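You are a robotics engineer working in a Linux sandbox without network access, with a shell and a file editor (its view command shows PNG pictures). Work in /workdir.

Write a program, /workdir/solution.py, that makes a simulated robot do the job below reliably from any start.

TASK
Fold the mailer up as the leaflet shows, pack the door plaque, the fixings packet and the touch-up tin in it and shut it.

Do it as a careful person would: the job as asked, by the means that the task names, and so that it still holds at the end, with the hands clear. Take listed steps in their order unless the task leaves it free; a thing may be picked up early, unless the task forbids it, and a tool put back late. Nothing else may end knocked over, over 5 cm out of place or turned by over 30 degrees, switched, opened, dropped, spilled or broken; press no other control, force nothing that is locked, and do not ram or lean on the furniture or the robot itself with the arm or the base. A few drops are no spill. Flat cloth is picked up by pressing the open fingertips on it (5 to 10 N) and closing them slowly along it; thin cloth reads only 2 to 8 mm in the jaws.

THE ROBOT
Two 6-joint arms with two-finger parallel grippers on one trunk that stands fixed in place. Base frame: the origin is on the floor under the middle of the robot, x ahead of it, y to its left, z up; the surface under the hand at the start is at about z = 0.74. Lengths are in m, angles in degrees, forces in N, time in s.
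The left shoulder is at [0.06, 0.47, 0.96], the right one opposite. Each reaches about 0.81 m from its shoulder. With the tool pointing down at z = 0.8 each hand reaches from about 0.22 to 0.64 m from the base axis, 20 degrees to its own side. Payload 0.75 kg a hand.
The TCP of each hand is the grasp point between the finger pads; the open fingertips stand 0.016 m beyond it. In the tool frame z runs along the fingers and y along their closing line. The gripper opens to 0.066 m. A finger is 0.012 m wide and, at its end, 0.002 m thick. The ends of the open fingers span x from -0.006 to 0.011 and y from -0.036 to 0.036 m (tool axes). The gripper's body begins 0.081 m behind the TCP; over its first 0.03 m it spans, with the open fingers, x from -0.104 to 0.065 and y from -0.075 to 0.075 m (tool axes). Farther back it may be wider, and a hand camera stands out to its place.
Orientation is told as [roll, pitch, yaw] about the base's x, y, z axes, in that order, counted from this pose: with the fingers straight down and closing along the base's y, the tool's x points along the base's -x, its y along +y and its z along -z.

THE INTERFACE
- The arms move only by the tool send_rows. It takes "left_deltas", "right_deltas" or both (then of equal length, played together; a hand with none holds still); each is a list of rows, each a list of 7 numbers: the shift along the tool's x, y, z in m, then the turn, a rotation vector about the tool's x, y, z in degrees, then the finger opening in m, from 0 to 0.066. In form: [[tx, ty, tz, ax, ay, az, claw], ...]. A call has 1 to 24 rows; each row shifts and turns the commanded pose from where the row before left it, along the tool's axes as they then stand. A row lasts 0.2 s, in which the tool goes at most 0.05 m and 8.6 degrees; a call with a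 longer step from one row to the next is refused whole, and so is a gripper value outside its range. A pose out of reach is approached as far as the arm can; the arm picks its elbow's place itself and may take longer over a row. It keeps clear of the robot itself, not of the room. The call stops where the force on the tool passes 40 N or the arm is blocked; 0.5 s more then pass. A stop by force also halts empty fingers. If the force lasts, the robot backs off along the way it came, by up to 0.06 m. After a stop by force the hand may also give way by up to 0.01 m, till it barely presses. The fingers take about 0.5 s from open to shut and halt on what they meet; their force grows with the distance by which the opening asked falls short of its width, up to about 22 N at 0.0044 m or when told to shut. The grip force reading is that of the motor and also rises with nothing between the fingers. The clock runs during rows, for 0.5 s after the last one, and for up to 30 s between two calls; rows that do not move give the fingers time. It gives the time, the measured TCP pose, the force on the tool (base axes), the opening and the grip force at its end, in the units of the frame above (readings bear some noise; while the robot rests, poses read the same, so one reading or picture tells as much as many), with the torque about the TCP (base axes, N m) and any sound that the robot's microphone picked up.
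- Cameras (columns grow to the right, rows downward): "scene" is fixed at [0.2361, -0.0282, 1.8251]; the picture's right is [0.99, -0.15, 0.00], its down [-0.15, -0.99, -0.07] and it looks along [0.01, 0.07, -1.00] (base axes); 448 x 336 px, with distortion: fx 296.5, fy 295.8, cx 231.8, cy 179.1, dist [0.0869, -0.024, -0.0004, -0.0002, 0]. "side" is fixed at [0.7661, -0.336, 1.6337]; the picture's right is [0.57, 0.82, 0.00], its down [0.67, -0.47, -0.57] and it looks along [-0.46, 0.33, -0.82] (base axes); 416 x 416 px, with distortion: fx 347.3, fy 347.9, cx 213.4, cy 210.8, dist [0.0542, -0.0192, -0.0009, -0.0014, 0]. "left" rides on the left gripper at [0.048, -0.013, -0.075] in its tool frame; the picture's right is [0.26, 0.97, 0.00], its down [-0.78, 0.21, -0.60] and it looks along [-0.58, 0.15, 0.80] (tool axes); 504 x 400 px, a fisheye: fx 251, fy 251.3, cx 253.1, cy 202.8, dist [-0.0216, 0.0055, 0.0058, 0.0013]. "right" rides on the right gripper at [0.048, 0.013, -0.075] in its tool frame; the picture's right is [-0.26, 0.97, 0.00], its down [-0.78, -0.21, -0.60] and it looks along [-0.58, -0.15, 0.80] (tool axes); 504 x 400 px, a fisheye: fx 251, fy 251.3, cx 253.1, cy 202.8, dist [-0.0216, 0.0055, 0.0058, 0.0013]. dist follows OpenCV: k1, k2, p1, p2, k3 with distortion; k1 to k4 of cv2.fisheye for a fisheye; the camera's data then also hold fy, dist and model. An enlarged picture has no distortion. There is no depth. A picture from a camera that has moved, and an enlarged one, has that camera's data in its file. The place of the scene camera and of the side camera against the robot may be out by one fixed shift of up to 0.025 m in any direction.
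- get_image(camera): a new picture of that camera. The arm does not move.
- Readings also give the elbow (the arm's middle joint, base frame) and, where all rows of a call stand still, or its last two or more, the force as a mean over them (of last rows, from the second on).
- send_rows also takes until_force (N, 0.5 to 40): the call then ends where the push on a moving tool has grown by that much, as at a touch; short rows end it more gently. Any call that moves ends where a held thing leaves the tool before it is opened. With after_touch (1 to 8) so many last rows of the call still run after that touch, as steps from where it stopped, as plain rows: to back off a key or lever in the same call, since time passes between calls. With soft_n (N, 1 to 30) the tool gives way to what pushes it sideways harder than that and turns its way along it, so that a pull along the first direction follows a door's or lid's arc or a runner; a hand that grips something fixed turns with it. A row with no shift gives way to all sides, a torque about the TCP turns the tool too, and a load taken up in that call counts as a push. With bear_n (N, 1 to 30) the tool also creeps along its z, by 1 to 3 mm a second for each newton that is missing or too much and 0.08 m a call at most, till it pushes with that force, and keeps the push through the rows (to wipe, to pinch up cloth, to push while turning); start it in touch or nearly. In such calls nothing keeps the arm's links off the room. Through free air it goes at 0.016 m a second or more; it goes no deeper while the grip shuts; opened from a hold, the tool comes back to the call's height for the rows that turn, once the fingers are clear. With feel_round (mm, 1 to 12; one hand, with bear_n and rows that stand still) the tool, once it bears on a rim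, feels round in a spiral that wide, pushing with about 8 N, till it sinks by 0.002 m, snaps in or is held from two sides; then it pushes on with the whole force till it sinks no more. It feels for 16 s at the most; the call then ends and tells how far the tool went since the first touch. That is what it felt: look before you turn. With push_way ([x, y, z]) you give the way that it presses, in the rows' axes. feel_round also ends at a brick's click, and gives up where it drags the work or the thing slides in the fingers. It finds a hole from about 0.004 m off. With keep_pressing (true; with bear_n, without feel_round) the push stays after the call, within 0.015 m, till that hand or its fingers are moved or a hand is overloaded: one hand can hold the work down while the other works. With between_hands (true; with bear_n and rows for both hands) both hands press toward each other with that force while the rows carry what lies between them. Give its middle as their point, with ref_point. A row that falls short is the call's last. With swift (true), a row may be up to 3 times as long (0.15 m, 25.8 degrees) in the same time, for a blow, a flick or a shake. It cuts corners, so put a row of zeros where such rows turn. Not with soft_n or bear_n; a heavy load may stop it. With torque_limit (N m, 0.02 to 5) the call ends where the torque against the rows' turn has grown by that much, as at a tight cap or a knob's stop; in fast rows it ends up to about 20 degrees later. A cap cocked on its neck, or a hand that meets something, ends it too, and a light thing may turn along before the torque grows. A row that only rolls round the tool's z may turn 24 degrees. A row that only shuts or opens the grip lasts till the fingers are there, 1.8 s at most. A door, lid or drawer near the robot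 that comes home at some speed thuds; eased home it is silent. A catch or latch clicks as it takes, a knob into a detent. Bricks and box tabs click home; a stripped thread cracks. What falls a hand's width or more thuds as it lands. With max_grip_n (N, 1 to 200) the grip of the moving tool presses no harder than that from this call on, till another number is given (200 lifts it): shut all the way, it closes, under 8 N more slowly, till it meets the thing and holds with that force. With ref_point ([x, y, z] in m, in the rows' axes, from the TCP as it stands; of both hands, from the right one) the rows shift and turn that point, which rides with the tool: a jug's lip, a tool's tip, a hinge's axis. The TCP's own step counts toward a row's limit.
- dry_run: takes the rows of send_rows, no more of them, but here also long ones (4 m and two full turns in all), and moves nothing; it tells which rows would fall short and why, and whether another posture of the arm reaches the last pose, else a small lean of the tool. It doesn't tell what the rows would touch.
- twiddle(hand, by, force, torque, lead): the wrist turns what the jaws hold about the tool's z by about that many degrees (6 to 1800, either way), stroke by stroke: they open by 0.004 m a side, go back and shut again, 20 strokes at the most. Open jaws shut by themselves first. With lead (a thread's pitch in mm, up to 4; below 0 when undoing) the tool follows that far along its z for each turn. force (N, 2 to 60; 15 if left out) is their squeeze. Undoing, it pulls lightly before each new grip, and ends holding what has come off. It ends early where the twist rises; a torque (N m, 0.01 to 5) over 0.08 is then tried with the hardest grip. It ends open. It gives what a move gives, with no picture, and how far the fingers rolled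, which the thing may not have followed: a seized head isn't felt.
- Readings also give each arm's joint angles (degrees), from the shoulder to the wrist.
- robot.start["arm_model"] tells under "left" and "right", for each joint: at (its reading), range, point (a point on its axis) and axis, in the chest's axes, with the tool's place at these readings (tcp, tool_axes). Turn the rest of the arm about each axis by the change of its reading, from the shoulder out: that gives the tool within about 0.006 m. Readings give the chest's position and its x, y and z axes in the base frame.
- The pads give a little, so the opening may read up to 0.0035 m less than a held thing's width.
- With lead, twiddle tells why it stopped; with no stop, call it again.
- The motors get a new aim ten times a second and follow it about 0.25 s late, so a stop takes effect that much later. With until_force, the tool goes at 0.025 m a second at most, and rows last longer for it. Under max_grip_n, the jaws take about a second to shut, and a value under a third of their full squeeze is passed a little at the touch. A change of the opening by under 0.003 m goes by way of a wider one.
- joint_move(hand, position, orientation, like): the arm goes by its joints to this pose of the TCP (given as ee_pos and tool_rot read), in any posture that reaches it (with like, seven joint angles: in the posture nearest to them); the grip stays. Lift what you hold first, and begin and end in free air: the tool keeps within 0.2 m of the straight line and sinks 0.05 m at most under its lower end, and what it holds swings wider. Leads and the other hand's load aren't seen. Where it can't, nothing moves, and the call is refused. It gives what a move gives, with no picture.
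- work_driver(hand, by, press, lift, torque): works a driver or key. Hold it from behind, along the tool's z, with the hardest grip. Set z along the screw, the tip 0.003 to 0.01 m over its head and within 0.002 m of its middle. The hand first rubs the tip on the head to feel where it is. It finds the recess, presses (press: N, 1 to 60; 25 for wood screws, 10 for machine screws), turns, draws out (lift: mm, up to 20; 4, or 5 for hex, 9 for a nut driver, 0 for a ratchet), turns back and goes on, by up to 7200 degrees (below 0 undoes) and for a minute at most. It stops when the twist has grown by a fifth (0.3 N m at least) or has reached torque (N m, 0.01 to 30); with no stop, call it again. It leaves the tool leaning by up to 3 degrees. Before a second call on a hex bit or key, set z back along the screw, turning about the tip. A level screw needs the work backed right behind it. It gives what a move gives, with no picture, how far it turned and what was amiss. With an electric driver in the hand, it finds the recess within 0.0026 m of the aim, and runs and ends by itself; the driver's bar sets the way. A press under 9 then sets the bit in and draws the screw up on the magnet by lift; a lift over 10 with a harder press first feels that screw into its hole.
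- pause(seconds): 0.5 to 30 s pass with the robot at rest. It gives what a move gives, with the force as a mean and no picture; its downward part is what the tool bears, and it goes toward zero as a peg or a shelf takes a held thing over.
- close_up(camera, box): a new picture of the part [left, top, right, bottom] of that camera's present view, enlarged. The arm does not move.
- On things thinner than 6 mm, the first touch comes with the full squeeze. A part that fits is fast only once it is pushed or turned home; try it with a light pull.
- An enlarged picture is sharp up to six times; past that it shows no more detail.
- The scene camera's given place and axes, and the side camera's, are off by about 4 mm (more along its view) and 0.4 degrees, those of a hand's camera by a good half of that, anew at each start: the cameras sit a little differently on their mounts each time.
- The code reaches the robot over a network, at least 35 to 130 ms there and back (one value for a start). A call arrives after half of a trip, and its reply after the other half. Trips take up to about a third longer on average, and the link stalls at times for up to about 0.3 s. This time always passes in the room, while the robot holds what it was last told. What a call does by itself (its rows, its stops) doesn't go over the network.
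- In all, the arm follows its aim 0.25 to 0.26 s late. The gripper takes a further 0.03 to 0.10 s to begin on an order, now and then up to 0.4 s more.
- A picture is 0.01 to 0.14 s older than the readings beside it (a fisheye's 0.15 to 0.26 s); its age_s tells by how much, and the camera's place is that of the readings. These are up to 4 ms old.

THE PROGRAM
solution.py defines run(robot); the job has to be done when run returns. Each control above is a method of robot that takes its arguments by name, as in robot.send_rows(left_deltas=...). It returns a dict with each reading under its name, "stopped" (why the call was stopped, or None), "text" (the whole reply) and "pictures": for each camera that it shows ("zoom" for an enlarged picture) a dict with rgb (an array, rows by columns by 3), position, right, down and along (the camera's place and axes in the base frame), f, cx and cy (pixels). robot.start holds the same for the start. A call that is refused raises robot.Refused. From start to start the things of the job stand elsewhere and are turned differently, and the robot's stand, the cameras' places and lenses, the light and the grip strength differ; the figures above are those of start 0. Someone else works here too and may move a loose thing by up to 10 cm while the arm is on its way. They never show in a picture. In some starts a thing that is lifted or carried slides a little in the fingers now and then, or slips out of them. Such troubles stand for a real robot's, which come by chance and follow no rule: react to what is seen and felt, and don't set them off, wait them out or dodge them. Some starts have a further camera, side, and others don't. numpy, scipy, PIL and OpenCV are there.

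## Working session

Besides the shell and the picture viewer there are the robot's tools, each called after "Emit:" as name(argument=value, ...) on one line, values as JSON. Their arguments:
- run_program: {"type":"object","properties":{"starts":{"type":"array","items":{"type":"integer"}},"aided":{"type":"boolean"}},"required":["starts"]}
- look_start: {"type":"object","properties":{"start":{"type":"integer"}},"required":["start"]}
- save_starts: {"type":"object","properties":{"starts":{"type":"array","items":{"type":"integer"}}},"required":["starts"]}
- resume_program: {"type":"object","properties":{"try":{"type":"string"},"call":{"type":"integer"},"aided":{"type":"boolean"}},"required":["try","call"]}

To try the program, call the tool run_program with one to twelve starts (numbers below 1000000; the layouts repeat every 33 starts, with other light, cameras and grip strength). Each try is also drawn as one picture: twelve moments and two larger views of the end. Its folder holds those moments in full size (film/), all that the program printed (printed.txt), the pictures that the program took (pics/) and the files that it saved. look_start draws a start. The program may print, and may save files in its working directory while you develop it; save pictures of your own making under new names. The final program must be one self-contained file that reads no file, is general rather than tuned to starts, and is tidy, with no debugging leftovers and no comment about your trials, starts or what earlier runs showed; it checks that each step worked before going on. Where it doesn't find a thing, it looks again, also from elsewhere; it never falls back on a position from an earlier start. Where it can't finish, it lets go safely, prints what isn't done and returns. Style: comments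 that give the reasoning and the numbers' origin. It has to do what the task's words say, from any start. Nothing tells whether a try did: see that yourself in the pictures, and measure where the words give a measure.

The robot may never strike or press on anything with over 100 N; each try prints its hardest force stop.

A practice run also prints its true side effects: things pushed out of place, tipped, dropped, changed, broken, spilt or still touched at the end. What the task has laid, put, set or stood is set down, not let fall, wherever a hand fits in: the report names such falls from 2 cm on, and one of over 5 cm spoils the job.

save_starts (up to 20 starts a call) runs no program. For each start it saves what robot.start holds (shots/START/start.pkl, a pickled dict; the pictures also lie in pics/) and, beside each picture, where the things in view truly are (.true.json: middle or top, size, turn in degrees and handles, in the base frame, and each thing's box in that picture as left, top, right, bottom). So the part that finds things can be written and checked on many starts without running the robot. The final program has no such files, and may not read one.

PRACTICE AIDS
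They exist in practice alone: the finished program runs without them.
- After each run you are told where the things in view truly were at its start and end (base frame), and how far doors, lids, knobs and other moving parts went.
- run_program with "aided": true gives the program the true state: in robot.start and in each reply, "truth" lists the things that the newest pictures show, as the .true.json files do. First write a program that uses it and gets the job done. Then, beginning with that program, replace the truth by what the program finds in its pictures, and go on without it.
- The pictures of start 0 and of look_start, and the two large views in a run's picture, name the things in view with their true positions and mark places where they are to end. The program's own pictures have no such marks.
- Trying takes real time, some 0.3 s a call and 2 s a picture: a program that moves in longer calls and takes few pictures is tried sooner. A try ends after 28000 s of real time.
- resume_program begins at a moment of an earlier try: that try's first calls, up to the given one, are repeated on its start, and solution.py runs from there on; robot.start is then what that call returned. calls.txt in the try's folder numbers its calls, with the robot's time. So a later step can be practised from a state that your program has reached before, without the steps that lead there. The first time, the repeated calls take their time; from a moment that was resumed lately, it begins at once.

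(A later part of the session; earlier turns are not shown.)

```bash
cd /workdir; cat src/p1_base.py
```

```text
"""Fold the mailer as its leaflet shows, pack the three things in it and shut it.

Card springs back, so each crease is bent beyond its final angle while the other hand holds the
mailer. Between the steps a model of the mailer (its place and hinge angles) is fitted to the
pictures; this aims the next step and tells whether the last one worked.

The mailer's frame is in mm: X to the right, Y from the front wall toward the lid, z up, with the
origin under the middle of the floor. The base frame is in m. Angles are in degrees unless they
belong to a joint, a rotation vector or a yaw.
"""
import time
from collections import namedtuple

import cv2
import numpy as np
from scipy.optimize import least_squares
from scipy.spatial.transform import Rotation

HANDS = ("left", "right")
SIDE = {"left": -1, "right": 1}             # sign of X on each hand's side of the mailer
TABLE = 0.74
MAX_OPEN = 0.066
R_DOWN = np.diag([-1.0, 1.0, -1.0])         # tool axes at roll = pitch = yaw = 0
TIP = np.array([0.003, 0.0, 0.0163])        # middle of the shut fingers' end, in the tool frame
EX, EY, EZ = np.eye(3)

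# A waypoint: TCP, tool axes, opening (None keeps it) and the force that the fingertips shall give.
Way = namedtuple("Way", "p R grip push", defaults=(None, np.zeros(3)))


class Trouble(Exception):
    """A step did not work."""


# ---------------------------------------------------------------------------------- geometry

def rot(v):
    return cv2.Rodrigues(np.asarray(v, float))[0]


def turn(axis, degrees):
    return rot(axis * np.radians(degrees))


def rotvec(R):
    return Rotation.from_matrix(R).as_rotvec()


def unit(v):
    return np.asarray(v, float) / np.linalg.norm(v)


def cos(degrees):
    return np.cos(np.radians(degrees))


def sin(degrees):
    return np.sin(np.radians(degrees))


def frame(z, y):
    """Tool axes with the fingers along z, closing as nearly along y as they can."""
    z = unit(z)
    y = unit(np.asarray(y, float) - z * np.dot(y, z))
    return np.stack([np.cross(y, z), y, z], 1)


def project(cam, points):
    """Pixels of points in the base frame."""
    d = np.atleast_2d(points) - cam["position"]
    x, y, z = d @ cam["right"], d @ cam["down"], d @ cam["along"]
    if cam.get("model") == "fisheye":
        r = np.hypot(x, y) + 1e-12
        a = np.minimum(np.arctan2(r, z), 1.5)
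        scale = a * (1 + a * a * np.polyval(cam["dist"][::-1], a * a)) / r
        u, v = x * scale, y * scale
    else:
        u, v = x / np.maximum(z, 1e-3), y / np.maximum(z, 1e-3)
        if cam.get("model") == "radial":
            k1, k2, p1, p2, k3 = cam["dist"]
            r2 = np.minimum(u * u + v * v, 1.5)
            s = 1 + k1 * r2 + k2 * r2**2 + k3 * r2**3
            u, v = (u * s + 2 * p1 * u * v + p2 * (r2 + 2 * u * u),
                    v * s + p1 * (r2 + 2 * v * v) + 2 * p2 * u * v)
    return np.stack([cam["f"] * u + cam["cx"], cam.get("fy", cam["f"]) * v + cam["cy"]], 1)


def carried(cam, R, t):
    """The camera after the rigid motion x -> R x + t."""
    return dict(cam, position=R @ cam["position"] + t, **{k: R @ cam[k] for k in ("right", "down", "along")})


def nudged(cam, x, about=None):
    """The camera turned by x[:3] about a point (its own place, if none) and shifted by x[3:]."""
    about = cam["position"] if about is None else about
    R = rot(x[:3])
    return carried(cam, R, about - R @ about + x[3:])


class Place:
    """A frame that lies on the table; its own coordinates are in mm."""

    def __init__(self, x, y, yaw):
        self.xyr = np.array([x, y, yaw], float)
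        self.origin, self.yaw, self.R = np.array([x, y, TABLE]), yaw, rot([0, 0, yaw])

    def point(self, local):
        return self.origin + np.asarray(local, float) @ self.R.T / 1000

    def local(self, point):
        return (point - self.origin) @ self.R * 1000

    def world(self, w):
        return w and Way(self.point(w.p), self.R @ w.R, w.grip, self.R @ w.push)

    def own(self, w):
        return Way(self.local(w.p), self.R.T @ w.R, w.grip, self.R.T @ w.push)

    def path(self, goal, step):
        """Places from here to the goal; a point 0.15 m off the origin goes about `step` each time."""
        d = goal.xyr - self.xyr
        n = 1 + int(max(np.hypot(*d[:2]), 0.15 * abs(d[2])) / step)
        return [Place(*(self.xyr + d * (i + 1) / n)) for i in range(n)]

    def near(self, other, distance, degrees):
        d = other.xyr - self.xyr
        return np.hypot(*d[:2]) < distance and abs(d[2]) < np.radians(degrees)


# -------------------------------------------------------------------------------------- arms

JOINTS = [0, 1, 3, 4, 5, 6]                 # the third of the seven readings is no real joint
# Measured on the joints: how far each trails its aim when last driven down or up (friction and
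# sag), and its stiffness in N m per radian, which turns a wanted force into an offset of the aim.
LAG = np.radians([[-0.15, -1.85, -0.3, -0.1, -0.3, -0.3], [0.15, 0.25, 0.65, 0.3, 0.1, 0.1]])
STIFFNESS = np.array([140.0, 170, 250, 70, 100, 30])


class Arm:
    """One arm: where it truly is, and which rows bring it to a wanted pose."""

    # Spread of the errors in `self.errors`: six joint zeros, shift (3) and tilt (2) of the arm's
    # foot, turn (3) and shift (3) of the camera on its mount.
    SPREAD = np.r_[0.03, 0.02, 0.02, 0.07, 0.07, 0.05, [0.01] * 3, [0.002] * 2, [0.003] * 3, [0.0025] * 3]

    def __init__(self, name, start):
        model = start["arm_model"][name]
        chest, axes = np.array(start["chest position"]), np.array(start["chest axes"]).T
        self.name = name
        self.at = np.radians(model["at"])[JOINTS]
        self.limits = np.radians(model["range"])[JOINTS]
        self.axes = [axes @ unit(model["axis"][j]) for j in JOINTS]
        self.points = [chest + axes @ model["point"][j] for j in JOINTS]
        self.tcp = chest + axes @ model["tcp"]
        self.tool = Rotation.from_matrix(axes @ np.array(model["tool_axes"]).T).as_matrix()
        self.errors = np.zeros(len(self.SPREAD))
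        self.lag = LAG.copy()
        self.read(start)
        self.resync()
        self.grip = min(self.opening, MAX_OPEN)

    def nominal(self, q):
        """TCP, tool axes and Jacobian as the robot itself reckons them."""
        R, t, axes, points = np.eye(3), np.zeros(3), [], []
        for axis, point, angle in zip(self.axes, self.points, q - self.at):
            axis, point = R @ axis, R @ point + t
            Q = rot(axis * angle)
            R, t = Q @ R, Q @ (t - point) + point
            axes.append(axis)
            points.append(point)
        p = R @ self.tcp + t
        return p, R @ self.tool, np.vstack([np.transpose(axes), np.cross(axes, p - np.array(points)).T])

    def actual(self, q, errors=None):
        """The same with the arm's errors taken into account."""
        e = self.errors if errors is None else errors
        p, R, J = self.nominal(q + e[:6])
        Q = rot([e[9], e[10], 0])
        return self.points[1] + Q @ (p - self.points[1]) + e[6:9], Q @ R, J

    def solve(self, p, R, q, model=None):
        """Joint angles near q for a pose, or None."""
        for _ in range(40):
            p1, R1, J = (model or self.actual)(q)
            e = np.r_[rotvec(R @ R1.T), p - p1]
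            if np.abs(e).max() < 1e-5:
                return q
            dq = np.linalg.solve(J.T @ J + 1e-6 * np.eye(6), J.T @ e)
            q = q + dq * min(1, 0.3 / np.abs(dq).max())
        return None

    def posture(self, p, R):
        """Joint angles for a pose with the wrist bent the usual way, wherever the arm is now."""
        for wrist in ([0, 0], [0.8, -0.5], [-0.8, -0.5]):
            q = self.solve(p, R, self.at + [0, 0.3, 0, *wrist, 0])
            if q is not None:
                if np.sin(q[4]) < 0:
                    q = q + [0, 0, 0, np.pi, -2 * q[4], np.pi]
                return (q + np.pi) % (2 * np.pi) - np.pi
        return None

    def allows(self, q, margin=0.0):
        return q is not None and np.all(q > self.limits[:, 0] + margin) and np.all(q < self.limits[:, 1] - margin)

    def read(self, reply):
        R = Rotation.from_euler("xyz", reply[self.name + "_tool_rot"], degrees=True).as_matrix() @ R_DOWN
        self.reading = (np.array(reply[self.name + "_ee_pos"]), R)
        self.opening = reply[self.name + "_opening"]
        # The pose is told more finely than the joint angles, so these are refined from it.
        q = np.radians(reply[self.name + "_joint angles"])[JOINTS]
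        fine = self.solve(*self.reading, q, self.nominal)
        self.q = fine if fine is not None and np.abs(fine - q).max() < 0.01 else q

    def resync(self):
        """After a stop the robot goes on from the measured pose."""
        self.aim, self.goal_q = self.reading, self.q.copy()
        self.sense, self.bend, self.push = np.zeros(6), np.zeros(6), np.zeros(3)

    @property
    def pose(self):
        return Way(*self.actual(self.q)[:2], self.opening)

    @property
    def goal(self):
        return Way(*self.actual(self.goal_q)[:2], self.grip, self.push)

    def mounted(self, cam):
        """The data of a picture just taken, in the tool's frame."""
        p, R = self.reading
        return carried(cam, R.T, -R.T @ p)

    def camera(self, mounted, q=None, errors=None):
        """Where the hand's camera truly is."""
        e = self.errors if errors is None else errors
        p, R, _ = self.actual(self.q if q is None else q, e)
        return carried(nudged(mounted, e[11:]), R, p)

    def row(self, q, grip, push):
        """The row that brings the joints to q: it aims past q by their lag and by the push."""
        _, R, J = self.nominal(q)
        bend = J.T @ np.r_[np.cross(R @ TIP, push), push] / STIFFNESS
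        self.sense = np.clip(self.sense + (q + bend - self.goal_q - self.bend) / np.radians(0.15), -1, 1)
        self.goal_q, self.grip, self.push, self.bend = q, grip, push, bend
        lag = self.lag[0] + (self.lag[1] - self.lag[0]) * (self.sense + 1) / 2
        lag[1] *= np.hypot(*(self.aim[0] - self.points[1])[:2]) / 0.5      # the shoulder's grows with the reach
        (p0, R0), self.aim = self.aim, self.nominal(q + bend + lag)[:2]
        return np.r_[R0.T @ (self.aim[0] - p0), np.degrees(rotvec(R0.T @ self.aim[1])), grip]

    def learn(self, joints, gain):
        """Correct the lag of these joints by what they have just missed in free air."""
        for j in np.flatnonzero(joints & (np.abs(self.sense) > 0.99)):
            self.lag[int(self.sense[j] > 0), j] += gain * np.clip(self.goal_q[j] - self.q[j], -0.015, 0.015)
        self.lag = np.clip(self.lag, LAG - 0.025, LAG + 0.025)
        self.lag[1] = np.maximum(self.lag[1], self.lag[0] + 0.4 * (LAG[1] - LAG[0]))


class Body:
    """Moves both arms along waypoints in the base frame. A waypoint None waits for one row."""

    def __init__(self, robot):
        self.robot = robot
        self.arm = {h: Arm(h, robot.start) for h in HANDS}
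        self.clicks, self.just_moved = 0, False

    def take(self, reply):
        self.just_moved = True
        for arm in self.arm.values():
            arm.read(reply)
        self.clicks += sum(line.count("click") for line in reply["text"].split("\n") if "heard" in line)
        return reply

    def pause(self, seconds):
        self.take(self.robot.pause(seconds=seconds))

    def move(self, ways, step=0.025, free=False):
        """Go in straight lines; the hands pass their n-th waypoints together."""
        now = {h: self.arm[h].goal for h in ways}
        q = {h: self.arm[h].goal_q for h in ways}
        plan = {h: [] for h in ways}
        for i in range(max(map(len, ways.values()))):
            to = {h: (w[i] if i < len(w) else None) or now[h] for h, w in ways.items()}
            spin = {h: rotvec(now[h].R.T @ to[h].R) for h in ways}
            # At most `step`, 6.5 degrees and 3 N a row.
            n = int(np.ceil(max(max(1, np.linalg.norm(to[h].p - now[h].p) / step, np.degrees(np.linalg.norm(spin[h])) / 6.5,
                                    np.linalg.norm(to[h].push - now[h].push) / 3) for h in ways) - 1e-3))
            for h in ways:
                a, b = now[h], to[h]
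                now[h] = b = b._replace(grip=a.grip if b.grip is None else min(b.grip, MAX_OPEN))
                for t in np.arange(1, n + 1) / n:
                    q[h] = self.arm[h].solve(a.p + (b.p - a.p) * t, a.R @ rot(spin[h] * t), q[h])
                    if not self.arm[h].allows(q[h]):
                        raise Trouble(f"the {h} hand cannot reach {np.round(b.p, 3)}")
                    plan[h].append((q[h], b.grip, a.push + (b.push - a.push) * t))
        self.send(plan, free)

    def travel(self, ways, straight=False):
        """Go evenly in the joints through free air, so that the wrist unwinds on the way.

        With `straight` the TCP keeps to straight lines meanwhile.
        """
        now = {h: (self.arm[h].goal_q, self.arm[h].grip) for h in ways}
        plan = {h: [] for h in ways}
        for i in range(max(map(len, ways.values()))):
            to = dict(now)
            for h, w in ways.items():
                if i < len(w) and w[i]:
                    q = self.arm[h].posture(w[i].p, w[i].R)
                    if not self.arm[h].allows(q):
                        raise Trouble(f"the {h} hand cannot reach {np.round(w[i].p, 3)}")
                    to[h] = (q, now[h][1] if w[i].grip is None else w[i].grip)
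            n = 1 + int(max(np.max(np.degrees(np.abs(to[h][0] - now[h][0])) / [4, 4, 5, 8, 7, 8]) for h in ways))
            for h in ways:
                arm, first, last = self.arm[h], now[h][0], to[h][0]
                for t in np.arange(1, n + 1) / n:
                    q = first + (last - first) * t
                    if straight:
                        level = arm.solve(arm.actual(first)[0] * (1 - t) + arm.actual(last)[0] * t, arm.actual(q)[1], q)
                        q = level if arm.allows(level) and np.abs(level - q).max() < 0.5 else q
                    plan[h].append((q, to[h][1], np.zeros(3)))
            now = to
        self.send(plan)

    def send(self, plan, free=False, eased=0):
        """Play a plan: for each hand a list of (joint angles, opening, push)."""
        before = {h: self.arm[h].q for h in plan}
        rows, owner = {h: [] for h in plan}, []
        for i, steps in enumerate(zip(*plan.values())):
            new = [self.arm[h].row(*s) for h, s in zip(plan, steps)]
            # A change of lag or push can lengthen a row beyond 0.05 m or 8.6 degrees; split it then.
            n = 1 + int(max(max(np.linalg.norm(d[:3]) / 0.048, np.linalg.norm(d[3:6]) / 8.4) for d in new))
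            owner += [i] * n
            for h, d in zip(plan, new):
                rows[h] += [np.r_[d[:3] @ rot(np.radians(d[3:6]) * k / n) / n, d[3:6] / n, d[6]].tolist() for k in range(n)]
        for k in range(0, len(owner), 24):
            reply = self.take(self.robot.send_rows(**{h + "_deltas": rows[h][k:k + 24] for h in rows}))
            if reply["stopped"] or "out of reach" in reply["text"]:
                return self.go_on(plan, owner[k:], reply, eased)
        if free:
            for h, steps in plan.items():
                last = steps[-1][0] - (steps[-2][0] if len(steps) > 1 else before[h])
                self.arm[h].learn((np.abs(self.arm[h].q - before[h]) > np.radians(0.3)) & (np.abs(last) > np.radians(0.1)), 0.4)

    def go_on(self, plan, owner, reply, eased):
        """Finish a plan that was stopped for a harmless reason, or raise Trouble."""
        held = {h: (a.goal_q, a.grip, a.push) for h, a in self.arm.items()}
        for arm in self.arm.values():
            arm.resync()
        why = reply["stopped"] or "out of reach"
        if "stopped in row " not in reply["text"]:
            raise Trouble(why)
        first = owner[int(reply["text"].split("stopped in row ")[1].split()[0]) - 1]
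        count = len(next(iter(plan.values())))
        rest = {h: plan[h][first:] if h in plan else [held[h]] * (count - first) for h in HANDS}
        # Card that springs out of the fingers ends the call too; the steps' own checks judge that.
        if "left the tool" in reply["text"]:
            return self.send(rest, eased=eased)
        # The force reading holds the joints' friction, so a wanted push alone can trip the 40 N stop.
        if eased < 2 and max(np.linalg.norm(steps[0][2]) for steps in rest.values()) > 8:
            return self.send({h: [(q, g, 0.75 * f) for q, g, f in steps] for h, steps in rest.items()}, eased=eased + 1)
        raise Trouble(why)

    def error(self, hand):
        return self.arm[hand].pose.p - self.arm[hand].goal.p

    def settle(self, *hands):
        """In free air, bring the hands to within 0.8 mm of their goals."""
        for _ in range(3):
            late = [self.arm[h] for h in hands if np.linalg.norm(self.error(h)) > 0.0008]
            if not late:
                return
            for arm in late:
                e = arm.goal_q - arm.q
                off = np.abs(e) > np.radians([0.05, 0.05, 0.08, 0.15, 0.12, 0.3])
                arm.learn(off & (e * arm.sense > 0), 0.9)
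                arm.sense = np.where(off, np.sign(e), arm.sense)
            self.send({arm.name: [(arm.goal_q, arm.grip, arm.push)] * 2 for arm in late})
```

```bash
cd /workdir; cat src/p4_poses.py
```

```text
# ------------------------------------------------------- hand poses, all in the mailer's own frame
# The leans and contact points were chosen with a model of the gripper so that its body clears the
# card, the table, the robot's stand and the other hand, and the wrist stays away from its straight pose.

# Spring of each crease in N m per radian, from the force it takes to bend it.
WALL, EAR, SIDE_WALL, INNER_WALL, LID, TUCK, WING = 0.48, 0.16, 0.29, 0.27, 0.44, 0.42, 0.26
# The outermost corners of the gripper's body in the tool's frame: rail, camera and motor.
GRIPPER = np.array([(x, s * y, z) for s in (1, -1) for x, y, z in
                    ((20, 73, -72), (-20, 73, -72), (65, 27, -64), (-104, 23, -84), (-104, 23, -135))]) / 1000
UPRIGHT = 84        # the ears let the front and back wall lean out to this angle


def moment(spring, angle, most=0.0):
    """What holds a crease at an angle, in N mm. It keeps 0.58 of the most that it was bent beyond 5 degrees."""
    return 1000 * max(0.0, spring * np.radians(angle - 0.58 * (max(most, angle, 5) - 5)))


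def way(tip, z, y, grip=0.0, finger=0, push=(0, 0, 0)):
    """The waypoint that puts a fingertip (+1 or -1 along y; 0 between them) at `tip`. The grip is in mm."""
    R = frame(z, y)
    return Way(np.array(tip, float) - R @ (1000 * TIP + [0, finger * grip / 2, 0]), R, grip / 1000, np.array(push, float))


def leaning(lean, azimuth, roll=0):
    """Tool z and y of a hand that leans toward an azimuth. With no roll it closes across the lean, camera up."""
    z = -np.array([sin(lean) * cos(azimuth), sin(lean) * sin(azimuth), cos(lean)])
    return z, turn(z, roll) @ [sin(azimuth), -cos(azimuth), 0]


def shifted(w, *by):
    return w._replace(p=w.p + by, push=np.zeros(3))


def pushing(w, force):
    return w._replace(push=np.array(force, float))


def shut(w):
    return w._replace(grip=0.0)


def swung(w, axis, degrees, about):
    Q = turn(axis, degrees)
    return w._replace(p=about + Q @ (w.p - about), R=Q @ w.R)


def drag_tip(hand, Y, z, force=0):
    """Shut fingers on a flat side wall."""
    s = SIDE[hand]
    return way((110 * s, Y, z), leaning(15, 90 - 90 * s)[0], -EX, push=(0, 0, -force))


def floor_tip(z, force=0):
    """The left hand pins the floor next to the back wall's crease."""
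    return way((54, 38, z), leaning(30, 215)[0], (-0.6, 0.8, 0), push=(0, 0, -force))


def lid_tip(z, force=0):
    """The left hand pins the lid, in line with the push on the right wing."""
    return way((-50, 176, z), *leaning(30, 215), push=(0, 0, -force))


def wing_end(wing, gap, dig=0, up=0, z=None):
    """A right fingertip `gap` off the outer edge of the right wing; it pushes `dig` N into that edge."""
    Q = turn(-EY, wing)
    tip = Q @ [55.3 + gap, 0, -1] + [82, 179, 1.5]
    tip[2] = tip[2] if z is None else z
    return way(tip, leaning(10, 0)[0], -EX, 40, -1, Q @ [-dig, 0, up])


def wing_edge(back, gap, lean, up=0, z=None, depth=-1):
    """A right fingertip `gap` off the slanting rear edge of that wing, as the back crease stands at `back`."""
    Q, outward = turn(EX, back), unit([0.348, 0.937, 0])
    tip = Q @ (np.array([110, 152.6, depth]) + gap * outward) + [0, 54, 1.5]
    tip[2] = tip[2] if z is None else z
    return way(tip, leaning(lean, 69.6)[0], -outward, 40, -1, up * Q[:, 2])


def back_fork(back, X=75, r=56, depth=-1.5, grip=36, load=0):
    """The right hand's lower finger under the back wall's right corner, r from its crease."""
    Q = turn(EX, back)
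    swing, rise = np.interp(back, [20, 62], [27, 35]), np.interp(back, [15, 28, 40, 50, 62], [25, 20, 10, 3, -2])
    z = -Q @ [cos(swing) * cos(rise), sin(swing) * cos(rise), sin(rise)]
    return way(Q @ [X, r, depth] + [0, 54, 1.5], z, -Q[:, 2], grip, 1, Q[:, 2] * load * moment(WALL, back, 45) / r)


def back_pinch(back, down=0, pitch=0):
    """The same fingers shut on that corner; the floor is tipped up by `pitch` about the front crease."""
    w = shifted(shut(back_fork(back, grip=3)), 0, 108 * (cos(pitch) - 1), 108 * sin(pitch))
    return pushing(w, (0, 0, -down))


def front_tip(z, force=0):
    """The left hand pins the flat front wall."""
    return way((-25, -91, z), *leaning(29, 186, 35), push=(0, 0, -force))


def front_finger(front, most=0, gap=0):
    """The left hand's near finger behind the front wall; `most` is its largest angle, on the way back."""
    t = np.interp(max(front, most - 25), [40, 110, 155], [0, 0.35, 1])
    pitch = 8 + 16 * t
    Q, face = turn(EX, pitch) @ turn(EY, -5 - 17 * t), pitch + 6       # a finger's inner face slants by 6 degrees
    along, normal = np.array([0, -cos(front), sin(front)]), np.array([0, sin(front), cos(front)])
    if front < 90 - face:       # the wall's edge slides on the finger's face, 11 mm from its end
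        tip = 65 * along - 1.5 * normal + [0, 11 * sin(face) - gap, -11 * cos(face)]
    else:                       # the fingertip slides on the wall
        tip = 54 * along - (2 + gap) * normal
    friction = 0 if most else np.interp(front, [40, 70, 110, 130], [0, 0.4, 0.4, 0])
    force = (gap == 0) * moment(WALL, front, max(most, 60)) / 54 * (normal - friction * along)
    return way(tip + [25, -54, 1.5], -Q[:, 2], Q[:, 1], np.interp(max(front, most), [45, 120], [66, 30]), -1, force)


class Flap:
    """An ear or wing on its crease, for a hand that comes from the side with one finger to push it.

    The other finger ends up behind the wall that carries the flap, so the last of the bend is a pinch.
    """

    def __init__(self, hand, hinge, along, inward, swing, rise, finger, spring, height, levers, free_wall=False):
        self.out, self.hinge, self.along, self.inward = SIDE[hand] * EX, hinge, along, inward
        self.z = inward * sin(rise) - (self.out * cos(swing) + along * sin(swing)) * cos(rise)
        self.finger, self.spring, self.height, self.levers, self.free_wall = finger, spring, height, levers, free_wall

    def at(self, out, higher, inward, grip, push=(0, 0, 0)):
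        tip = self.hinge + out * self.out + (self.height + higher) * self.along + inward * self.inward
        return way(tip, self.z, self.finger * self.inward, grip, self.finger, push)

    def climb(self, angle):
        """A free wall would tip inward, and the flap's lower edge would catch on the floor. The finger climbs
        during the stroke, so that its friction carries the flap."""
        return self.free_wall * np.interp(angle, [-10, 130], [-14, 4])

    def bent(self, angle, load=1.0):
        """`load` is the share of the flap's spring that the finger must give toward the inside; 0 on the way back."""
        r = np.interp(angle, [100, 140], self.levers)
        out, inward = r * cos(angle) + 1.5 * sin(angle), r * sin(angle) - 1.5 * cos(angle)
        force = moment(self.spring, angle) / r * np.interp(angle, [100, 130, 150], [1, 0.6, 0.6]) * (load > 0)
        return self.at(out, self.climb(angle if load else 130), inward - self.free_wall * np.interp(angle, [90, 130], [0, 3]),
                       np.interp(angle, [100, 135], [self.levers[0] + 16.5, inward + 2]),
                       force * (load * max(cos(angle), 0) * self.inward - sin(angle) * self.out))


def ear_flap(hand, wall, angle):
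    s = 1 if wall == "back" else -1
    along, inward = np.array([0, s * cos(angle), sin(angle)]), np.array([0, -s * sin(angle), cos(angle)])
    swing, rise = (29, -5) if wall == "back" else (40, -9)
    free = (hand, wall) == ("left", "front")        # the other hand or the finished left side holds the others' walls
    return Flap(hand, np.array([SIDE[hand] * 89.9, 54 * s, 1.5]), along, inward, swing, rise, SIDE[hand] * s, EAR, 30,
                (35, 32) if free else (39, 27.5), free)


def lid_axes(lid, back=UPRIGHT):
    """The lid's crease, and the directions along the lid and out of its inner face."""
    a = back + lid
    return np.array([0, 54 + 65 * cos(back), 1.5 + 65 * sin(back)]), np.array([0, cos(a), sin(a)]), np.array([0, -sin(a), cos(a)])


def wing_flap(hand, lid):
    hinge, along, inward = lid_axes(lid)
    return Flap(hand, hinge + 82 * SIDE[hand] * EX, along, inward, 25, -5, -SIDE[hand], WING, 60, (42, 30.5))


def side_finger(hand, X, z, lean, grip, Y, forward=0, push=(0, 0)):
    """The inner finger's tip on a hand's own side; X, lean and push[0] count outward."""
    s = SIDE[hand]
    Q = turn(EY, s * lean) @ turn(EX, forward)
    return way((s * X, Y, z), -Q[:, 2], -Q[:, 0], grip, s, (s * push[0], 0, push[1]))


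def side_chain(outer, rolled, r):
    """A point r along the outside of the inner wall (X, z), and the force there that holds all three creases.

    The two creases of the narrow top share the angle `rolled` evenly.
    """
    d = np.array([[cos(a), sin(a)] for a in (outer, outer + rolled / 2, outer + rolled)])
    first = np.array([93.3, 1.5])
    last = first + 65 * d[0] + 6.9 * d[1]
    p = last + r * d[2] + 1.5 * np.array([d[2, 1], -d[2, 0]])
    levers = [[-(p - c)[1], (p - c)[0]] for c in (first, last)]
    return p, np.linalg.lstsq(levers, [moment(SIDE_WALL, outer), moment(INNER_WALL, rolled / 2)], rcond=0.15)[0]


def side_push(hand, outer, rolled, lean, grip, Y, forward=0):
    """The finger lifts the side wall: first with its 26 degree outer face under the edge, then with its tip."""
    face = 116 - lean
    if outer + rolled < face:
        edge, force = side_chain(outer, rolled, 65)
        tip = edge - [32 * cos(face) + 1, 32 * sin(face)]
    else:
        tip, force = side_chain(outer, rolled, 33)
    return side_finger(hand, *tip, lean, grip, Y, forward, force)


def side_roll(hand, rolled, r, lean):
    """The inner finger rolls the inner wall down while the outer finger backs the upright outer wall."""
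    tip, force = side_chain(90, rolled, r)
    return side_finger(hand, *tip, lean, (95.3 - tip[0]) / cos(lean), -19, 17, (0, min(force[1], 0)))


def side_pinch(hand, grip, down=0, z=30, Y=-6, forward=30, lean=0):
    """The fingers astride a rolled side wall, which is 9 mm thick."""
    gap = max(grip, 9)
    return side_finger(hand, 90.3 - gap / 2, z, lean, gap, Y, forward, (0, -down))._replace(grip=grip / 1000)


def tuck_fork(lid, tuck, grip=20, lead=0, off=0, load=0):
    """The right hand's fingers astride the tuck's right edge, turned ahead of it by `lead`."""
    hinge, along, inward = lid_axes(lid)
    z = -(cos(85) * EZ + sin(85) * EX)
    tip = hinge + 104.7 * along + 24 * lid_axes(lid + tuck)[1] + 58 * EX - off * z
    return way(tip, z, -lid_axes(lid + tuck + lead)[2], grip, 0, -load * inward)


def inside_tip(z, force=0):
    """The right hand pins the floor of the folded mailer, with its camera between the wings."""
    Q = turn(EX, 14) @ turn(EY, 10)
    return way((12, -2, z), -Q[:, 2], -Q[:, 0], push=(0, 0, -force))


def watching(hand):
    """Beside the folded mailer, where the hand's camera sees the lid edge on against the table."""
    return way((210 * SIDE[hand], 0, 140), *leaning(58, 90 - 95 * SIDE[hand]), 66)


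def over_lid(lid, radius):
    """The left hand astride the tuck, its far fingertip in the lid's plane and `radius` from the lid's crease."""
    (hinge, along, _), Q = lid_axes(lid), turn(EX, 4) @ turn(EY, -44)
    return way(hinge + radius * along + 3 * EZ, -Q[:, 2], Q[:, 1], 66, 1)


def closing_hand(tip, pitch, grip, lean, push):
    """The left hand over the lid with its near fingertip at `tip`."""
    Q = turn(EX, pitch) @ turn(EY, -lean)
    return way(tip, -Q[:, 2], Q[:, 1], grip, -1, push)


def on_tuck(lid, tuck, pitch, grip, lean, load=1.0, gap=0, extra=0):
    """That fingertip 47 mm along the tuck, with the force that holds both the tuck's and the lid's crease."""
    (hinge, along, _), (_, onward, inward) = lid_axes(lid), lid_axes(lid + tuck)
    levers = [[-v[2], v[1]] for v in (47 * onward, 104.7 * along + 47 * onward)]
    force = np.linalg.solve(levers, [moment(TUCK, tuck, 82.6), moment(LID, max(lid, 12))])
    w = closing_hand(hinge + 20 * EX + 104.7 * along + 47 * onward - (2 + gap) * inward, pitch, grip, lean, load * np.r_[0, force] + extra)
    corner = 4.7 * w.R[:, 0] * np.sign(w.R[:, 0] @ inward)      # the lower corner of the fingertip touches
    return w._replace(p=w.p - corner)


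def backstop(gap, X=28):
    """The right hand's shut fingers behind the back wall."""
    return way((X, 66 + gap, 56), *leaning(55, 24))


def grasp(lean, cant, z, grip):
    """In an item's own frame: fingers across its width, their ends z above its foot + 6 mm."""
    Q = turn(EX, cant) @ turn(EY, lean)
    return way((0, 0, 6 + z), -Q[:, 2], Q[:, 1], grip)
```

```bash
cd /workdir; sed -n 1,420p src/p5_job.py
```

```text
# ----------------------------------------------------------------------------------- the job

class Job:
    # Where the mailer is worked on (x, y, yaw in degrees). The flat blank must stay short of the leaflet
    # (x > 0.6) and the hands that come from the front must stay off the robot's stand (x < 0.2).
    FLAT_SPOT, WALL_SPOT, RIGHT_SPOT = (0.30, -0.025, -110), (0.395, 0.01, -97), (0.385, 0, -85)
    LID_SPOT, PACK_SPOT = (0.365, 0, -90), (0.372, 0, -90)
    # What the card and the low parts of the hands sweep there (x from, to, y from, to), and spots outside of it.
    WORK_AREAS = ((0.1, 0.62, -0.30, 0.27), (0.32, 0.44, -0.385, 0), (0.40, 0.52, 0, 0.385))
    ASIDE = {"left": np.array([(0.30, 0.36)]),
             "right": np.array([(0.50, -0.36), (0.39, -0.44), (0.27, -0.38), (0.52, -0.46), (0.28, -0.47)])}

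    def __init__(self, robot):
        self.robot, self.body = robot, Body(robot)
        self.arm = self.body.arm
        self.fixed = {name: (cam, np.zeros(6)) for name, cam in robot.start["pictures"].items() if name not in HANDS}
        self.place, self.angle = Place(0.33, 0, -np.pi / 2), {}
        self.items, self.white, self.carrying = {}, {}, None

    # ---- moving, in the mailer's frame unless another place is given

    def move(self, ways, at=None, **options):
        self.body.move({h: [(at or self.place).world(w) for w in ws] for h, ws in ways.items()}, **options)

    def travel(self, ways, at=None, **options):
        self.body.travel({h: [(at or self.place).world(w) for w in ws] for h, ws in ways.items()}, **options)

    def held_at(self, hand):
        return self.place.own(self.arm[hand].goal)

    def towards(self, spot, w, step):
        """The waypoints that carry a hand's pose w along as the mailer goes to a spot."""
        goal = Place(*spot[:2], np.radians(spot[2]))
        ways = [p.world(w) for p in self.place.path(goal, step)]
        self.place = goal
        return [goal.own(w) for w in ways]

    def stand_back(self):
        """Both hands high and to the sides, where they hide nothing from the cameras above."""
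        self.body.travel({h: [Way(np.array([0.27, -0.36 * s, 1.03]), turn(EZ, 35 * s) @ R_DOWN, MAX_OPEN)] for h, s in SIDE.items()})

    # ---- looking

    def hand_picture(self, hand):
        """A picture with the camera's data in the tool's frame. It is up to 0.26 s old, so the hand must have rested."""
        if self.body.just_moved:
            time.sleep(0.3)
            self.body.just_moved = False
        return self.arm[hand].mounted(self.robot.get_image(camera=hand)["pictures"][hand])

    def picture(self, name, around=None):
        """A picture with its camera's true data; a fixed camera zooms in on the points `around`."""
        if name in HANDS:
            return self.arm[name].camera(self.hand_picture(name))
        self.body.just_moved = False
        cam, correction = self.fixed[name]
        if around is None:
            return nudged(self.robot.get_image(camera=name)["pictures"][name], correction)
        size = np.array(cam["rgb"].shape[1::-1])
        uv = project(nudged(cam, correction), around)
        half = size / 2 * np.clip(np.max(np.ptp(uv, axis=0) / size), 1 / 5, 1)
        middle = np.clip((uv.min(0) + uv.max(0)) / 2, half, size - half)
        box = [int(v) for v in (*(middle - half), *(middle + half))]
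        return nudged(self.robot.close_up(camera=name, box=box)["pictures"]["zoom"], correction)

    def surroundings(self, margin):
        points = self.place.point(np.vstack(outlines(folded(self.angle))))
        return np.vstack([points + margin * d for d in (EX, -EX, EY, -EY)])

    def view(self, name, around=None, white=None):
        doubt = (0.004, 0.0012) if name in HANDS else (0.0003, 0.0005)      # what calibration leaves, in rad and m
        return View(self.picture(name, around), self.place, self.angle, doubt, white)

    def look(self, changed=None, loose=0.005, sought=None):
        """Measure the mailer. `changed` gives the expected angle and its doubt for each hinge that has moved."""
        changed = changed or {}
        self.angle = dict(self.angle, **{k: angle for k, (angle, _) in changed.items()})
        views = [self.view(name, self.surroundings(0.03)) for name in ("scene", *HANDS)]
        self.place, self.angle, *_ = track(views, self.place, self.angle, {k: v[1] for k, v in changed.items()}, loose, sought)

    def bent_to(self, changed):
        """Look, and give the angle of the first of these hinges, wherever it may stand."""
        hinge = next(iter(changed))
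        self.look(changed, sought=hinge)
        return self.angle[hinge]

    def look_widely(self, reach=0.12, degrees=28):
        """Find the mailer where nothing holds it: someone may have moved it."""
        for _ in range(2):
            view = self.view("scene", self.surroundings(reach))
            fit = track([view], search(view, self.place, self.angle, reach, degrees), self.angle, {}, 0.005)
            if fit.share > (0.2 if self.angle else 0.5):        # edges inside the folded mailer are faint
                self.place = fit.place
                return
            self.stand_back()
        raise Trouble("the mailer is not to be seen")

    def follow_mailer(self):
        """While no hand holds the folded mailer, make sure that it is still where it was."""
        before = self.place
        self.look_widely()
        if self.place.near(before, 0.006, 3):
            self.place = before         # all three cameras measured that, which is finer
        else:
            self.look()

    def expect(self, changed, low, high):
        angle = self.bent_to(changed)
        if not low <= angle <= high:
            raise Trouble(f"the {next(iter(changed))} crease stands at {angle:.0f} degrees, not {low} to {high}")

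    # ---- calibration

    def survey(self):
        """Find the blank, and use it as the target that tells where the hands and the cameras truly are."""
        self.stand_back()
        self.look_widely(0.19, 44)
        for _ in range(3):
            first = self.place
            if self.calibrate():
                return
            self.place = first
            self.stand_back()
            self.look_widely()
        raise Trouble("the hands' cameras could not be calibrated on the blank")

    def calibrate(self):
        before = {name: self.view(name, self.surroundings(0.04)) for name in self.fixed}
        first = blank = self.place
        sightings, pictures = {h: [] for h in HANDS}, {h: [] for h in HANDS}
        # X, Y, z, lean, its azimuth and the hand's turn: postures like those of the work, all well above the items.
        for X, Y, z, lean, azimuth, yaw in ((150, 40, 170, 0, 0, 0), (150, 110, 120, 15, 0, -35), (190, 60, 90, 35, 0, -85),
                                            (130, -10, 130, 25, -40, -60), (120, 150, 110, 20, 60, 10), (130, 60, 80, 15, 0, 30)):
            self.move({h: [way((s * X, Y, z), leaning(lean, azimuth)[0] * [s, 1, 1], (-cos(yaw), s * sin(yaw), 0), 66)]
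                       for h, s in SIDE.items()}, at=Place(0.30, 0.2 * first.origin[1], -np.pi / 2), free=True)
            for h, arm in self.arm.items():
                mounted = self.hand_picture(h)
                pictures[h].append(mounted["rgb"])
                view, about = View(arm.camera(mounted), blank, {}, (0.07, 0.015)), arm.pose.p
                found = locate_camera(view, blank, about)
                if found:
                    self.white.setdefault(h, view.white)        # for pictures that show no card
                    cam = carried(nudged(view.cam, found[0], about), blank.R.T, -blank.R.T @ blank.origin)
                    sightings[h].append(Sighting(arm.q, mounted, cam, blank.local(about) / 1000, weights(4 * found[1], 0.002, 0.0005)))
        self.look_widely()
        if not self.place.near(first, 0.004, 1.5) or min(map(len, sightings.values())) < 4:
            return False
        mounts = {}
        for h, arm in self.arm.items():     # the dark fingers stand out in the brightest of all the pictures
            x, H = locate_mount(dict(sightings[h][0].mounted, rgb=np.max(pictures[h], 0)), arm.opening)
            mounts[h] = (x, weights(6 * H, 0.0005, 0.0003))
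        self.place = fit_arms(self.arm, sightings, mounts, blank)
        for name, view in before.items():
            view.doubt = np.repeat([0.005, 0.015], 3)
            found = locate_camera(view, self.place, view.cam["position"])
            if found:
                self.fixed[name] = (self.fixed[name][0], found[0])
            elif name == "scene":
                return False
        return True

    # ---- the things to pack

    def spot_item(self, item, view, middle=(0.44, 0), reach=(0.28, 0.56), foot=0.0):
        mailer = [self.place.point(p) for p in outlines(folded(self.angle))]
        return find_item(view, item, middle, reach, mailer, foot) or (None, 0)

    def find_items(self, items):
        """Look for items all over the table, from one lookout after the other till each is plain to see."""
        best = {item: (None, 0) for item in items}
        for lookout in (None, (0.24, 0.16), (0.40, 0.28)):
            if lookout is None:
                self.stand_back()
            else:
                self.body.travel({h: [Way(np.array([lookout[0], -s * lookout[1], 1.05]), R_DOWN)] for h, s in SIDE.items()})
            for name in ("scene", *HANDS[::-1]):
                unsure = [item for item in items if best[item][1] < 0.55]
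                if unsure:
                    view = self.view(name, white=self.white.get(name))
                    for item in unsure:
                        best[item] = max(best[item], self.spot_item(item, view), key=lambda f: f[1])
            if min(score for _, score in best.values()) > 0.5:
                break
        for item, (at, _) in best.items():
            if at is None:
                raise Trouble(f"the {item.name} is not to be seen")
            self.items[item] = at

    def awkwardness(self, hand, w):
        """How badly a pose near the table suits the arm and its surroundings; 0 is easy, from 10 on unfit."""
        arm = self.arm[hand]
        q = arm.posture(w.p, w.R)
        if not arm.allows(q, 0.12) or not arm.allows(arm.solve(w.p + 0.07 * EZ, w.R, q), 0.05):
            return np.inf
        x, y, z = (w.p + GRIPPER @ w.R.T).T
        stand = np.maximum(x - 0.21, z - 0.85).min()
        leaflet = (x - 0.3 * (z - TABLE))[y > -0.25].max(initial=0) - 0.59
        elbow, wrist, roll = np.degrees(q[[2, 4, 5]])
        return (max(0, -stand) * 1000 + max(0, leaflet) * 300 + max(0, 55 - elbow) / 4 + max(0, 20 - wrist) / 2
                + max(0, abs(roll) - 120) / 15 + abs(roll) / 200)

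    def choose_grasp(self, item, at, stances):
        """The easiest turn of the item's frame and (lean, cant) of the hand, with its awkwardness."""
        turns = np.radians(np.arange(0, 360, 180 if item.length > item.width else 20))
        options = [(Place(*at.xyr[:2], at.yaw + t), stance) for t in turns for stance in stances]
        costs = [self.awkwardness(item.hand, p.world(grasp(*stance, 0, 66))) + abs(stance[0]) / 40 + abs(stance[1]) / 4 for p, stance in options]
        return (*options[int(np.argmin(costs))], min(costs))

    def holds(self, item):
        return abs(1000 * self.arm[item.hand].opening - item.width + 1.5) < 4.5

    def pick(self, item, stances):
        """Take an item and lift it 30 mm. Gives the stance, or None if none of them reaches it."""
        hand, wide = item.hand, min(item.width + 22, 66)
        for _ in range(6):
            at, stance, cost = self.choose_grasp(item, self.items[item], stances)
            if cost > 10:
                return None
            self.body.travel({hand: [self.raised(hand, TABLE + 0.12), at.world(grasp(*stance, 60, wide))]})
            seen, score = self.spot_item(item, self.view(hand, white=self.white[hand]), at.xyr[:2], (0.13, 0.13))
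            if seen is None:
                self.find_items([item])
                continue
            self.items[item] = seen
            twist = (seen.yaw - at.yaw + np.pi / 2) % np.pi - np.pi / 2 if item.length > item.width else 0
            seen = Place(*seen.xyr[:2], at.yaw + twist)
            if not seen.near(at, 0.02, 15) or score < 0.42:
                continue
            self.move({hand: [grasp(*stance, 24, wide)]}, at=seen, free=True)
            self.body.settle(hand)
            self.move({hand: [grasp(*stance, 0, wide), None]}, at=seen, step=0.01)
            if self.body.error(hand)[2] < 0.006:        # else a finger stands on the item
                self.move({hand: [grasp(*stance, 0, 0), None, None, None, grasp(*stance, 30, 0)]}, at=seen, step=0.015)
                if self.holds(item):
                    self.carrying = (item, stance, seen)
                    return stance
                self.move({hand: [grasp(*stance, 4, 0), grasp(*stance, 4, wide), None]}, at=seen)
            self.move({hand: [grasp(*stance, 60, wide)]}, at=seen)
        raise Trouble(f"the {item.name} could not be picked up")

    def raised(self, hand, z):
        goal = self.arm[hand].goal
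        return Way(np.r_[goal.p[:2], max(goal.p[2], z)], goal.R)

    def set_down(self, item, stance, at, foot, rise):
        """Lower the held item till it stands `foot` mm above the table, let go and rise."""
        loose = item.width + 7
        self.move({item.hand: [grasp(*stance, foot + 8, 0), grasp(*stance, foot, 0), None]}, at=at, step=0.012)
        self.carrying = None
        self.move({item.hand: [grasp(*stance, foot, loose), None, None, None, grasp(*stance, foot + rise, loose)]}, at=at, step=0.02)

    def in_the_way(self, item):
        """Does the item lie where the blank, or a hand's body close to the table, will pass?"""
        outline = self.items[item].point(item_outline(item))
        goal = Place(*self.FLAT_SPOT[:2], np.radians(self.FLAT_SPOT[2]))
        blank = np.vstack([p.points for p in PANELS.values()])
        swept = np.vstack([p.point(blank) for p in self.place.path(goal, 0.02)])
        x, y, _ = outline.T
        return (np.linalg.norm(outline[:, None] - swept, axis=2).min() < 0.02
                or any(np.any((x0 < x) & (x < x1) & (y0 < y) & (y < y1)) for x0, x1, y0, y1 in self.WORK_AREAS))

    def set_aside(self, item):
        """Put an item on a free spot beside the work, turned so that it is easy to pack from there."""
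        others = [p.origin[:2] for other, p in self.items.items() if other != item]
        spots = [spot for spot in self.ASIDE[item.hand] if all(np.linalg.norm(spot - p) > 0.095 for p in others)]
        for _ in range(3):
            stance = self.pick(item, [(lean, cant) for lean in (0, -12, 12, -22, 22, -32) for cant in (0, -8, 8)])
            if stance is None:
                self.find_items([item])
                continue
            options = [Place(*spot, yaw) for spot in spots[:2] for yaw in np.radians(np.arange(0, 360, 30))]
            at = min(options, key=lambda p: self.awkwardness(item.hand, p.world(grasp(*stance, 0, 66)))
                     + self.choose_grasp(item._replace(length=item.length + 1), p, [(item.lean, 0)])[2])
            self.travel({item.hand: [grasp(*stance, 30, 0)]}, at=at, straight=True)
            if self.holds(item):
                self.set_down(item, stance, at, 0, 70)
                self.items[item] = at
                return
            self.find_items([item])
        raise Trouble(f"the {item.name} could not be set aside")

    def clear_table(self):
        self.find_items(ITEMS)
        moved = [self.set_aside(item) for item in ITEMS if self.in_the_way(item)]
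        if moved:
            self.body.travel({h: [self.raised(h, TABLE + 0.15)] for h in HANDS})
        self.body.travel({h: [self.place.world(drag_tip(h, 0, 130))] for h in HANDS})

    def pack(self, item):
        hand, s, foot = item.hand, SIDE[item.hand], item.berth[2]

        def berth():
            return Place(*self.place.point(item.berth)[:2], self.place.yaw + np.radians(item.berth_turn))

        def beside(X, Y, z, grip=0):
            return shifted(self.place.own(berth().world(grasp(*stance, z, grip))), s * X, Y, 0)

        for _ in range(5):
            stance = self.pick(item, [(item.lean, 0)])
            if stance is None:
                self.set_aside(item)
                continue
            # It is carried low, and only lifted over the 68 mm wall at the last moment, well in front of the wing.
            self.travel({hand: [beside(230, -25, 30)]}, straight=True)
            self.follow_mailer()
            if self.holds(item):
                self.move({hand: [beside(185, -25, 82), beside(30, -25, 82), beside(0, 0, 76)]}, free=True)
                self.body.settle(hand)
            if self.holds(item):
                self.set_down(item, stance, berth(), foot, 76 - foot)
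                self.move({hand: [beside(20, -25, 90, item.width + 7), beside(200, -25, 100, 66)]})
                del self.items[item]
                self.look()
                return
            self.move({hand: [beside(230, -25, 100, 66)]})
            self.find_items([item])
        raise Trouble(f"the {item.name} keeps slipping out of the fingers")

    def pack_items(self):
        for item in ITEMS:
            self.pack(item)

    # ---- the flat blank and its back wall

    def drag_blank(self):
        """Slide the blank to its spot under two fingertips; they grip better than the table does."""
        goal = Place(*self.FLAT_SPOT[:2], np.radians(self.FLAT_SPOT[2]))
        for _ in range(6):
            if self.place.near(goal, 0.01, 3):
                return
            start = self.place
            end = Place(*(goal.xyr + (goal.xyr - start.xyr) * [0.07, 0.07, 0.2]))       # the blank trails a little
            Y = {h: np.clip(40 * (start.origin[0] < 0.34) - 110 * s * np.tan((start.yaw + end.yaw + np.pi) / 2), -38, 40)
                 for h, s in SIDE.items()}
            self.move({h: [drag_tip(h, Y[h], 70), drag_tip(h, Y[h], 25)] for h in HANDS}, free=True)
            self.look_widely()
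            if not self.place.near(start, 0.008, 4):
                continue
            self.move({h: [drag_tip(h, Y[h], 12), drag_tip(h, Y[h], 3), drag_tip(h, Y[h], 3, 5.5)] for h in HANDS}, step=0.005)
            self.body.move({h: [p.world(drag_tip(h, Y[h], 3, 5.5)) for p in start.path(end, 0.006)] + [None] for h in HANDS})
            self.place = goal
            self.move({h: [drag_tip(h, Y[h], z) for z in (3, 12, 60)] for h in HANDS}, at=end, step=0.015)
            self.look_widely()
        raise Trouble("the blank does not slide to its spot")

    def pry_wing(self):
        """No finger fits under flat card. Lift the light right wing by friction on its edge, till its crease keeps a gap."""
        self.move({"left": [lid_tip(60), lid_tip(30)], "right": [wing_end(0, 9, z=60), wing_end(0, 9, z=30)]}, free=True)
        self.look()
        self.move({"left": [lid_tip(14)], "right": [wing_end(0, 9, z=12)]}, free=True)
        self.body.settle(*HANDS)
        self.move({"left": [lid_tip(6), lid_tip(6, 14), None]}, step=0.003)
        for _ in range(5):
            self.move({"right": [wing_end(0, 9, z=4), wing_end(0, 8, z=0), wing_end(0, 8, up=-3, z=0), None]}, step=0.004)
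            self.move({"right": [wing_end(0, -2, 9, -3, z=0), None]}, step=0.004)
            self.move({"right": [wing_end(a, -2, 9, a / 14) for a in (0, 7, 14, 21, 27)]})
            self.move({"right": [wing_end(a, -2, a / 4, a / 28) for a in (21, 15)] + [wing_end(12, 12)]})
            if self.bent_to({"right wing": (9, 5)}) > 6:
                return
        raise Trouble("the wing does not come off the table")

    def lift_back(self):
        """Slip a finger under the wing and lift the lid and the back wall, far enough for the hand to fork the wall."""
        def under(a, most=0):
            return wing_edge(a, -deep, 38, depth=-3, up=moment(0.4, a, most) / 145)

        self.move({"left": [lid_tip(6), lid_tip(30), floor_tip(30), floor_tip(12)],
                   "right": [wing_end(12, 14, z=35), wing_edge(0, 14, 25, z=30), wing_edge(0, 12, 35, z=20)]}, free=True)
        self.body.settle("left")
        self.move({"left": [floor_tip(6), floor_tip(6, 14), None]}, step=0.003)
        for deep in (9, 11, 13, 15):        # the finger is steep, so the edge holds on it only while it presses
            self.move({"right": [wing_edge(0, 14, 35, z=20), wing_edge(0, 12, 35, z=10)]}, free=True)
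            self.body.settle("right")
            self.move({"right": [wing_edge(0, 9, 35, z=1), wing_edge(0, 9, 35, -3, z=1), None, wing_edge(0, -deep, 35, -2, z=1), None]}, step=0.006)
            self.move({"right": [under(a) for a in range(4, 71, 4)] + [None] * 10})
            self.move({"right": [under(a, 70) for a in range(66, 33, -4)] + [wing_edge(33, 25, 38, depth=-8), wing_edge(36, 50, 34)]})
            if self.bent_to({"back": (23, 7), "lid": (2, 5), "right wing": (10, 5)}) > 16:
                return
            self.move({"right": [wing_edge(18, 35, 35)]})
        raise Trouble("the back wall does not come off the table")

    def pinch_back(self):
        rest = self.angle["back"]
        self.travel({"right": [way((190, 140, 130), leaning(20, 30)[0], -EX, 36), back_fork(rest, 165, 95, 30)]})
        self.move({"right": [back_fork(rest, 125, 80, -6), back_fork(rest, 112, 76, -9)]}, free=True)
        self.body.settle("right")
        self.move({"right": [back_fork(rest, 76, 57, -9), None]}, step=0.008)
        self.move({"right": [back_fork(a, load=1) for a in np.linspace(rest, 62, 11)[1:]]
                   + [back_fork(62, grip=g, load=1) for g in (30, 24, 18, 12, 6)]
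                   + [shut(back_fork(62, grip=3, load=1)), None, None, back_pinch(58)]})
        self.expect({"back": (58, 5)}, 48, 72)

    # ---- the front wall

    def carry_forward(self):
        """With the lid up the mailer fits farther out, where a hand has room in front of it."""
        self.move({"left": [floor_tip(6), floor_tip(50), way((-30, 0, 90), *leaning(29, 186, 35))]})
        self.move({"right": self.towards(self.WALL_SPOT, shifted(back_pinch(58), 0, 0, 3), 0.012) + [back_pinch(61, 3), None]})
        self.look({"back": (61, 4)}, loose=0.008)

    def crease_front(self):
        """Pin the front wall and tip the floor up against it, so that the wall then stands off the table."""
        def tipped(pitch):
            return back_pinch(np.interp(pitch, [0, 25, 60], [61, 66, 96]), pitch=pitch)

        self.move({"left": [front_tip(60), front_tip(30), front_tip(14)]}, free=True)
        self.move({"left": [front_tip(7), front_tip(7, 14), None]}, step=0.003)
        self.move({"right": [pushing(tipped(a), np.array([0, -sin(a), cos(a)]) * moment(WALL, a) / 130) for a in range(4, 61, 4)] + [None] * 8})
        self.move({"left": [front_tip(7), front_tip(30), way((-70, -100, 100), *leaning(29, 186, 35))],
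                   "right": [back_pinch(90, pitch=54)]}, step=0.015)
        self.move({"right": [tipped(a) for a in range(50, -1, -5)] + [back_pinch(62, 4), back_pinch(62, 8), None]})
        self.expect({"front": (30, 8), "back": (62, 4)}, 18, 50)

    def raise_front(self):
        """Bend the front wall to 151 degrees so that it rests upright, and raise the back wall meanwhile."""
        def raised(a):
            return pushing(back_pinch(a), 0.6 * back_fork(a, load=1).push - 10 * EZ)
```

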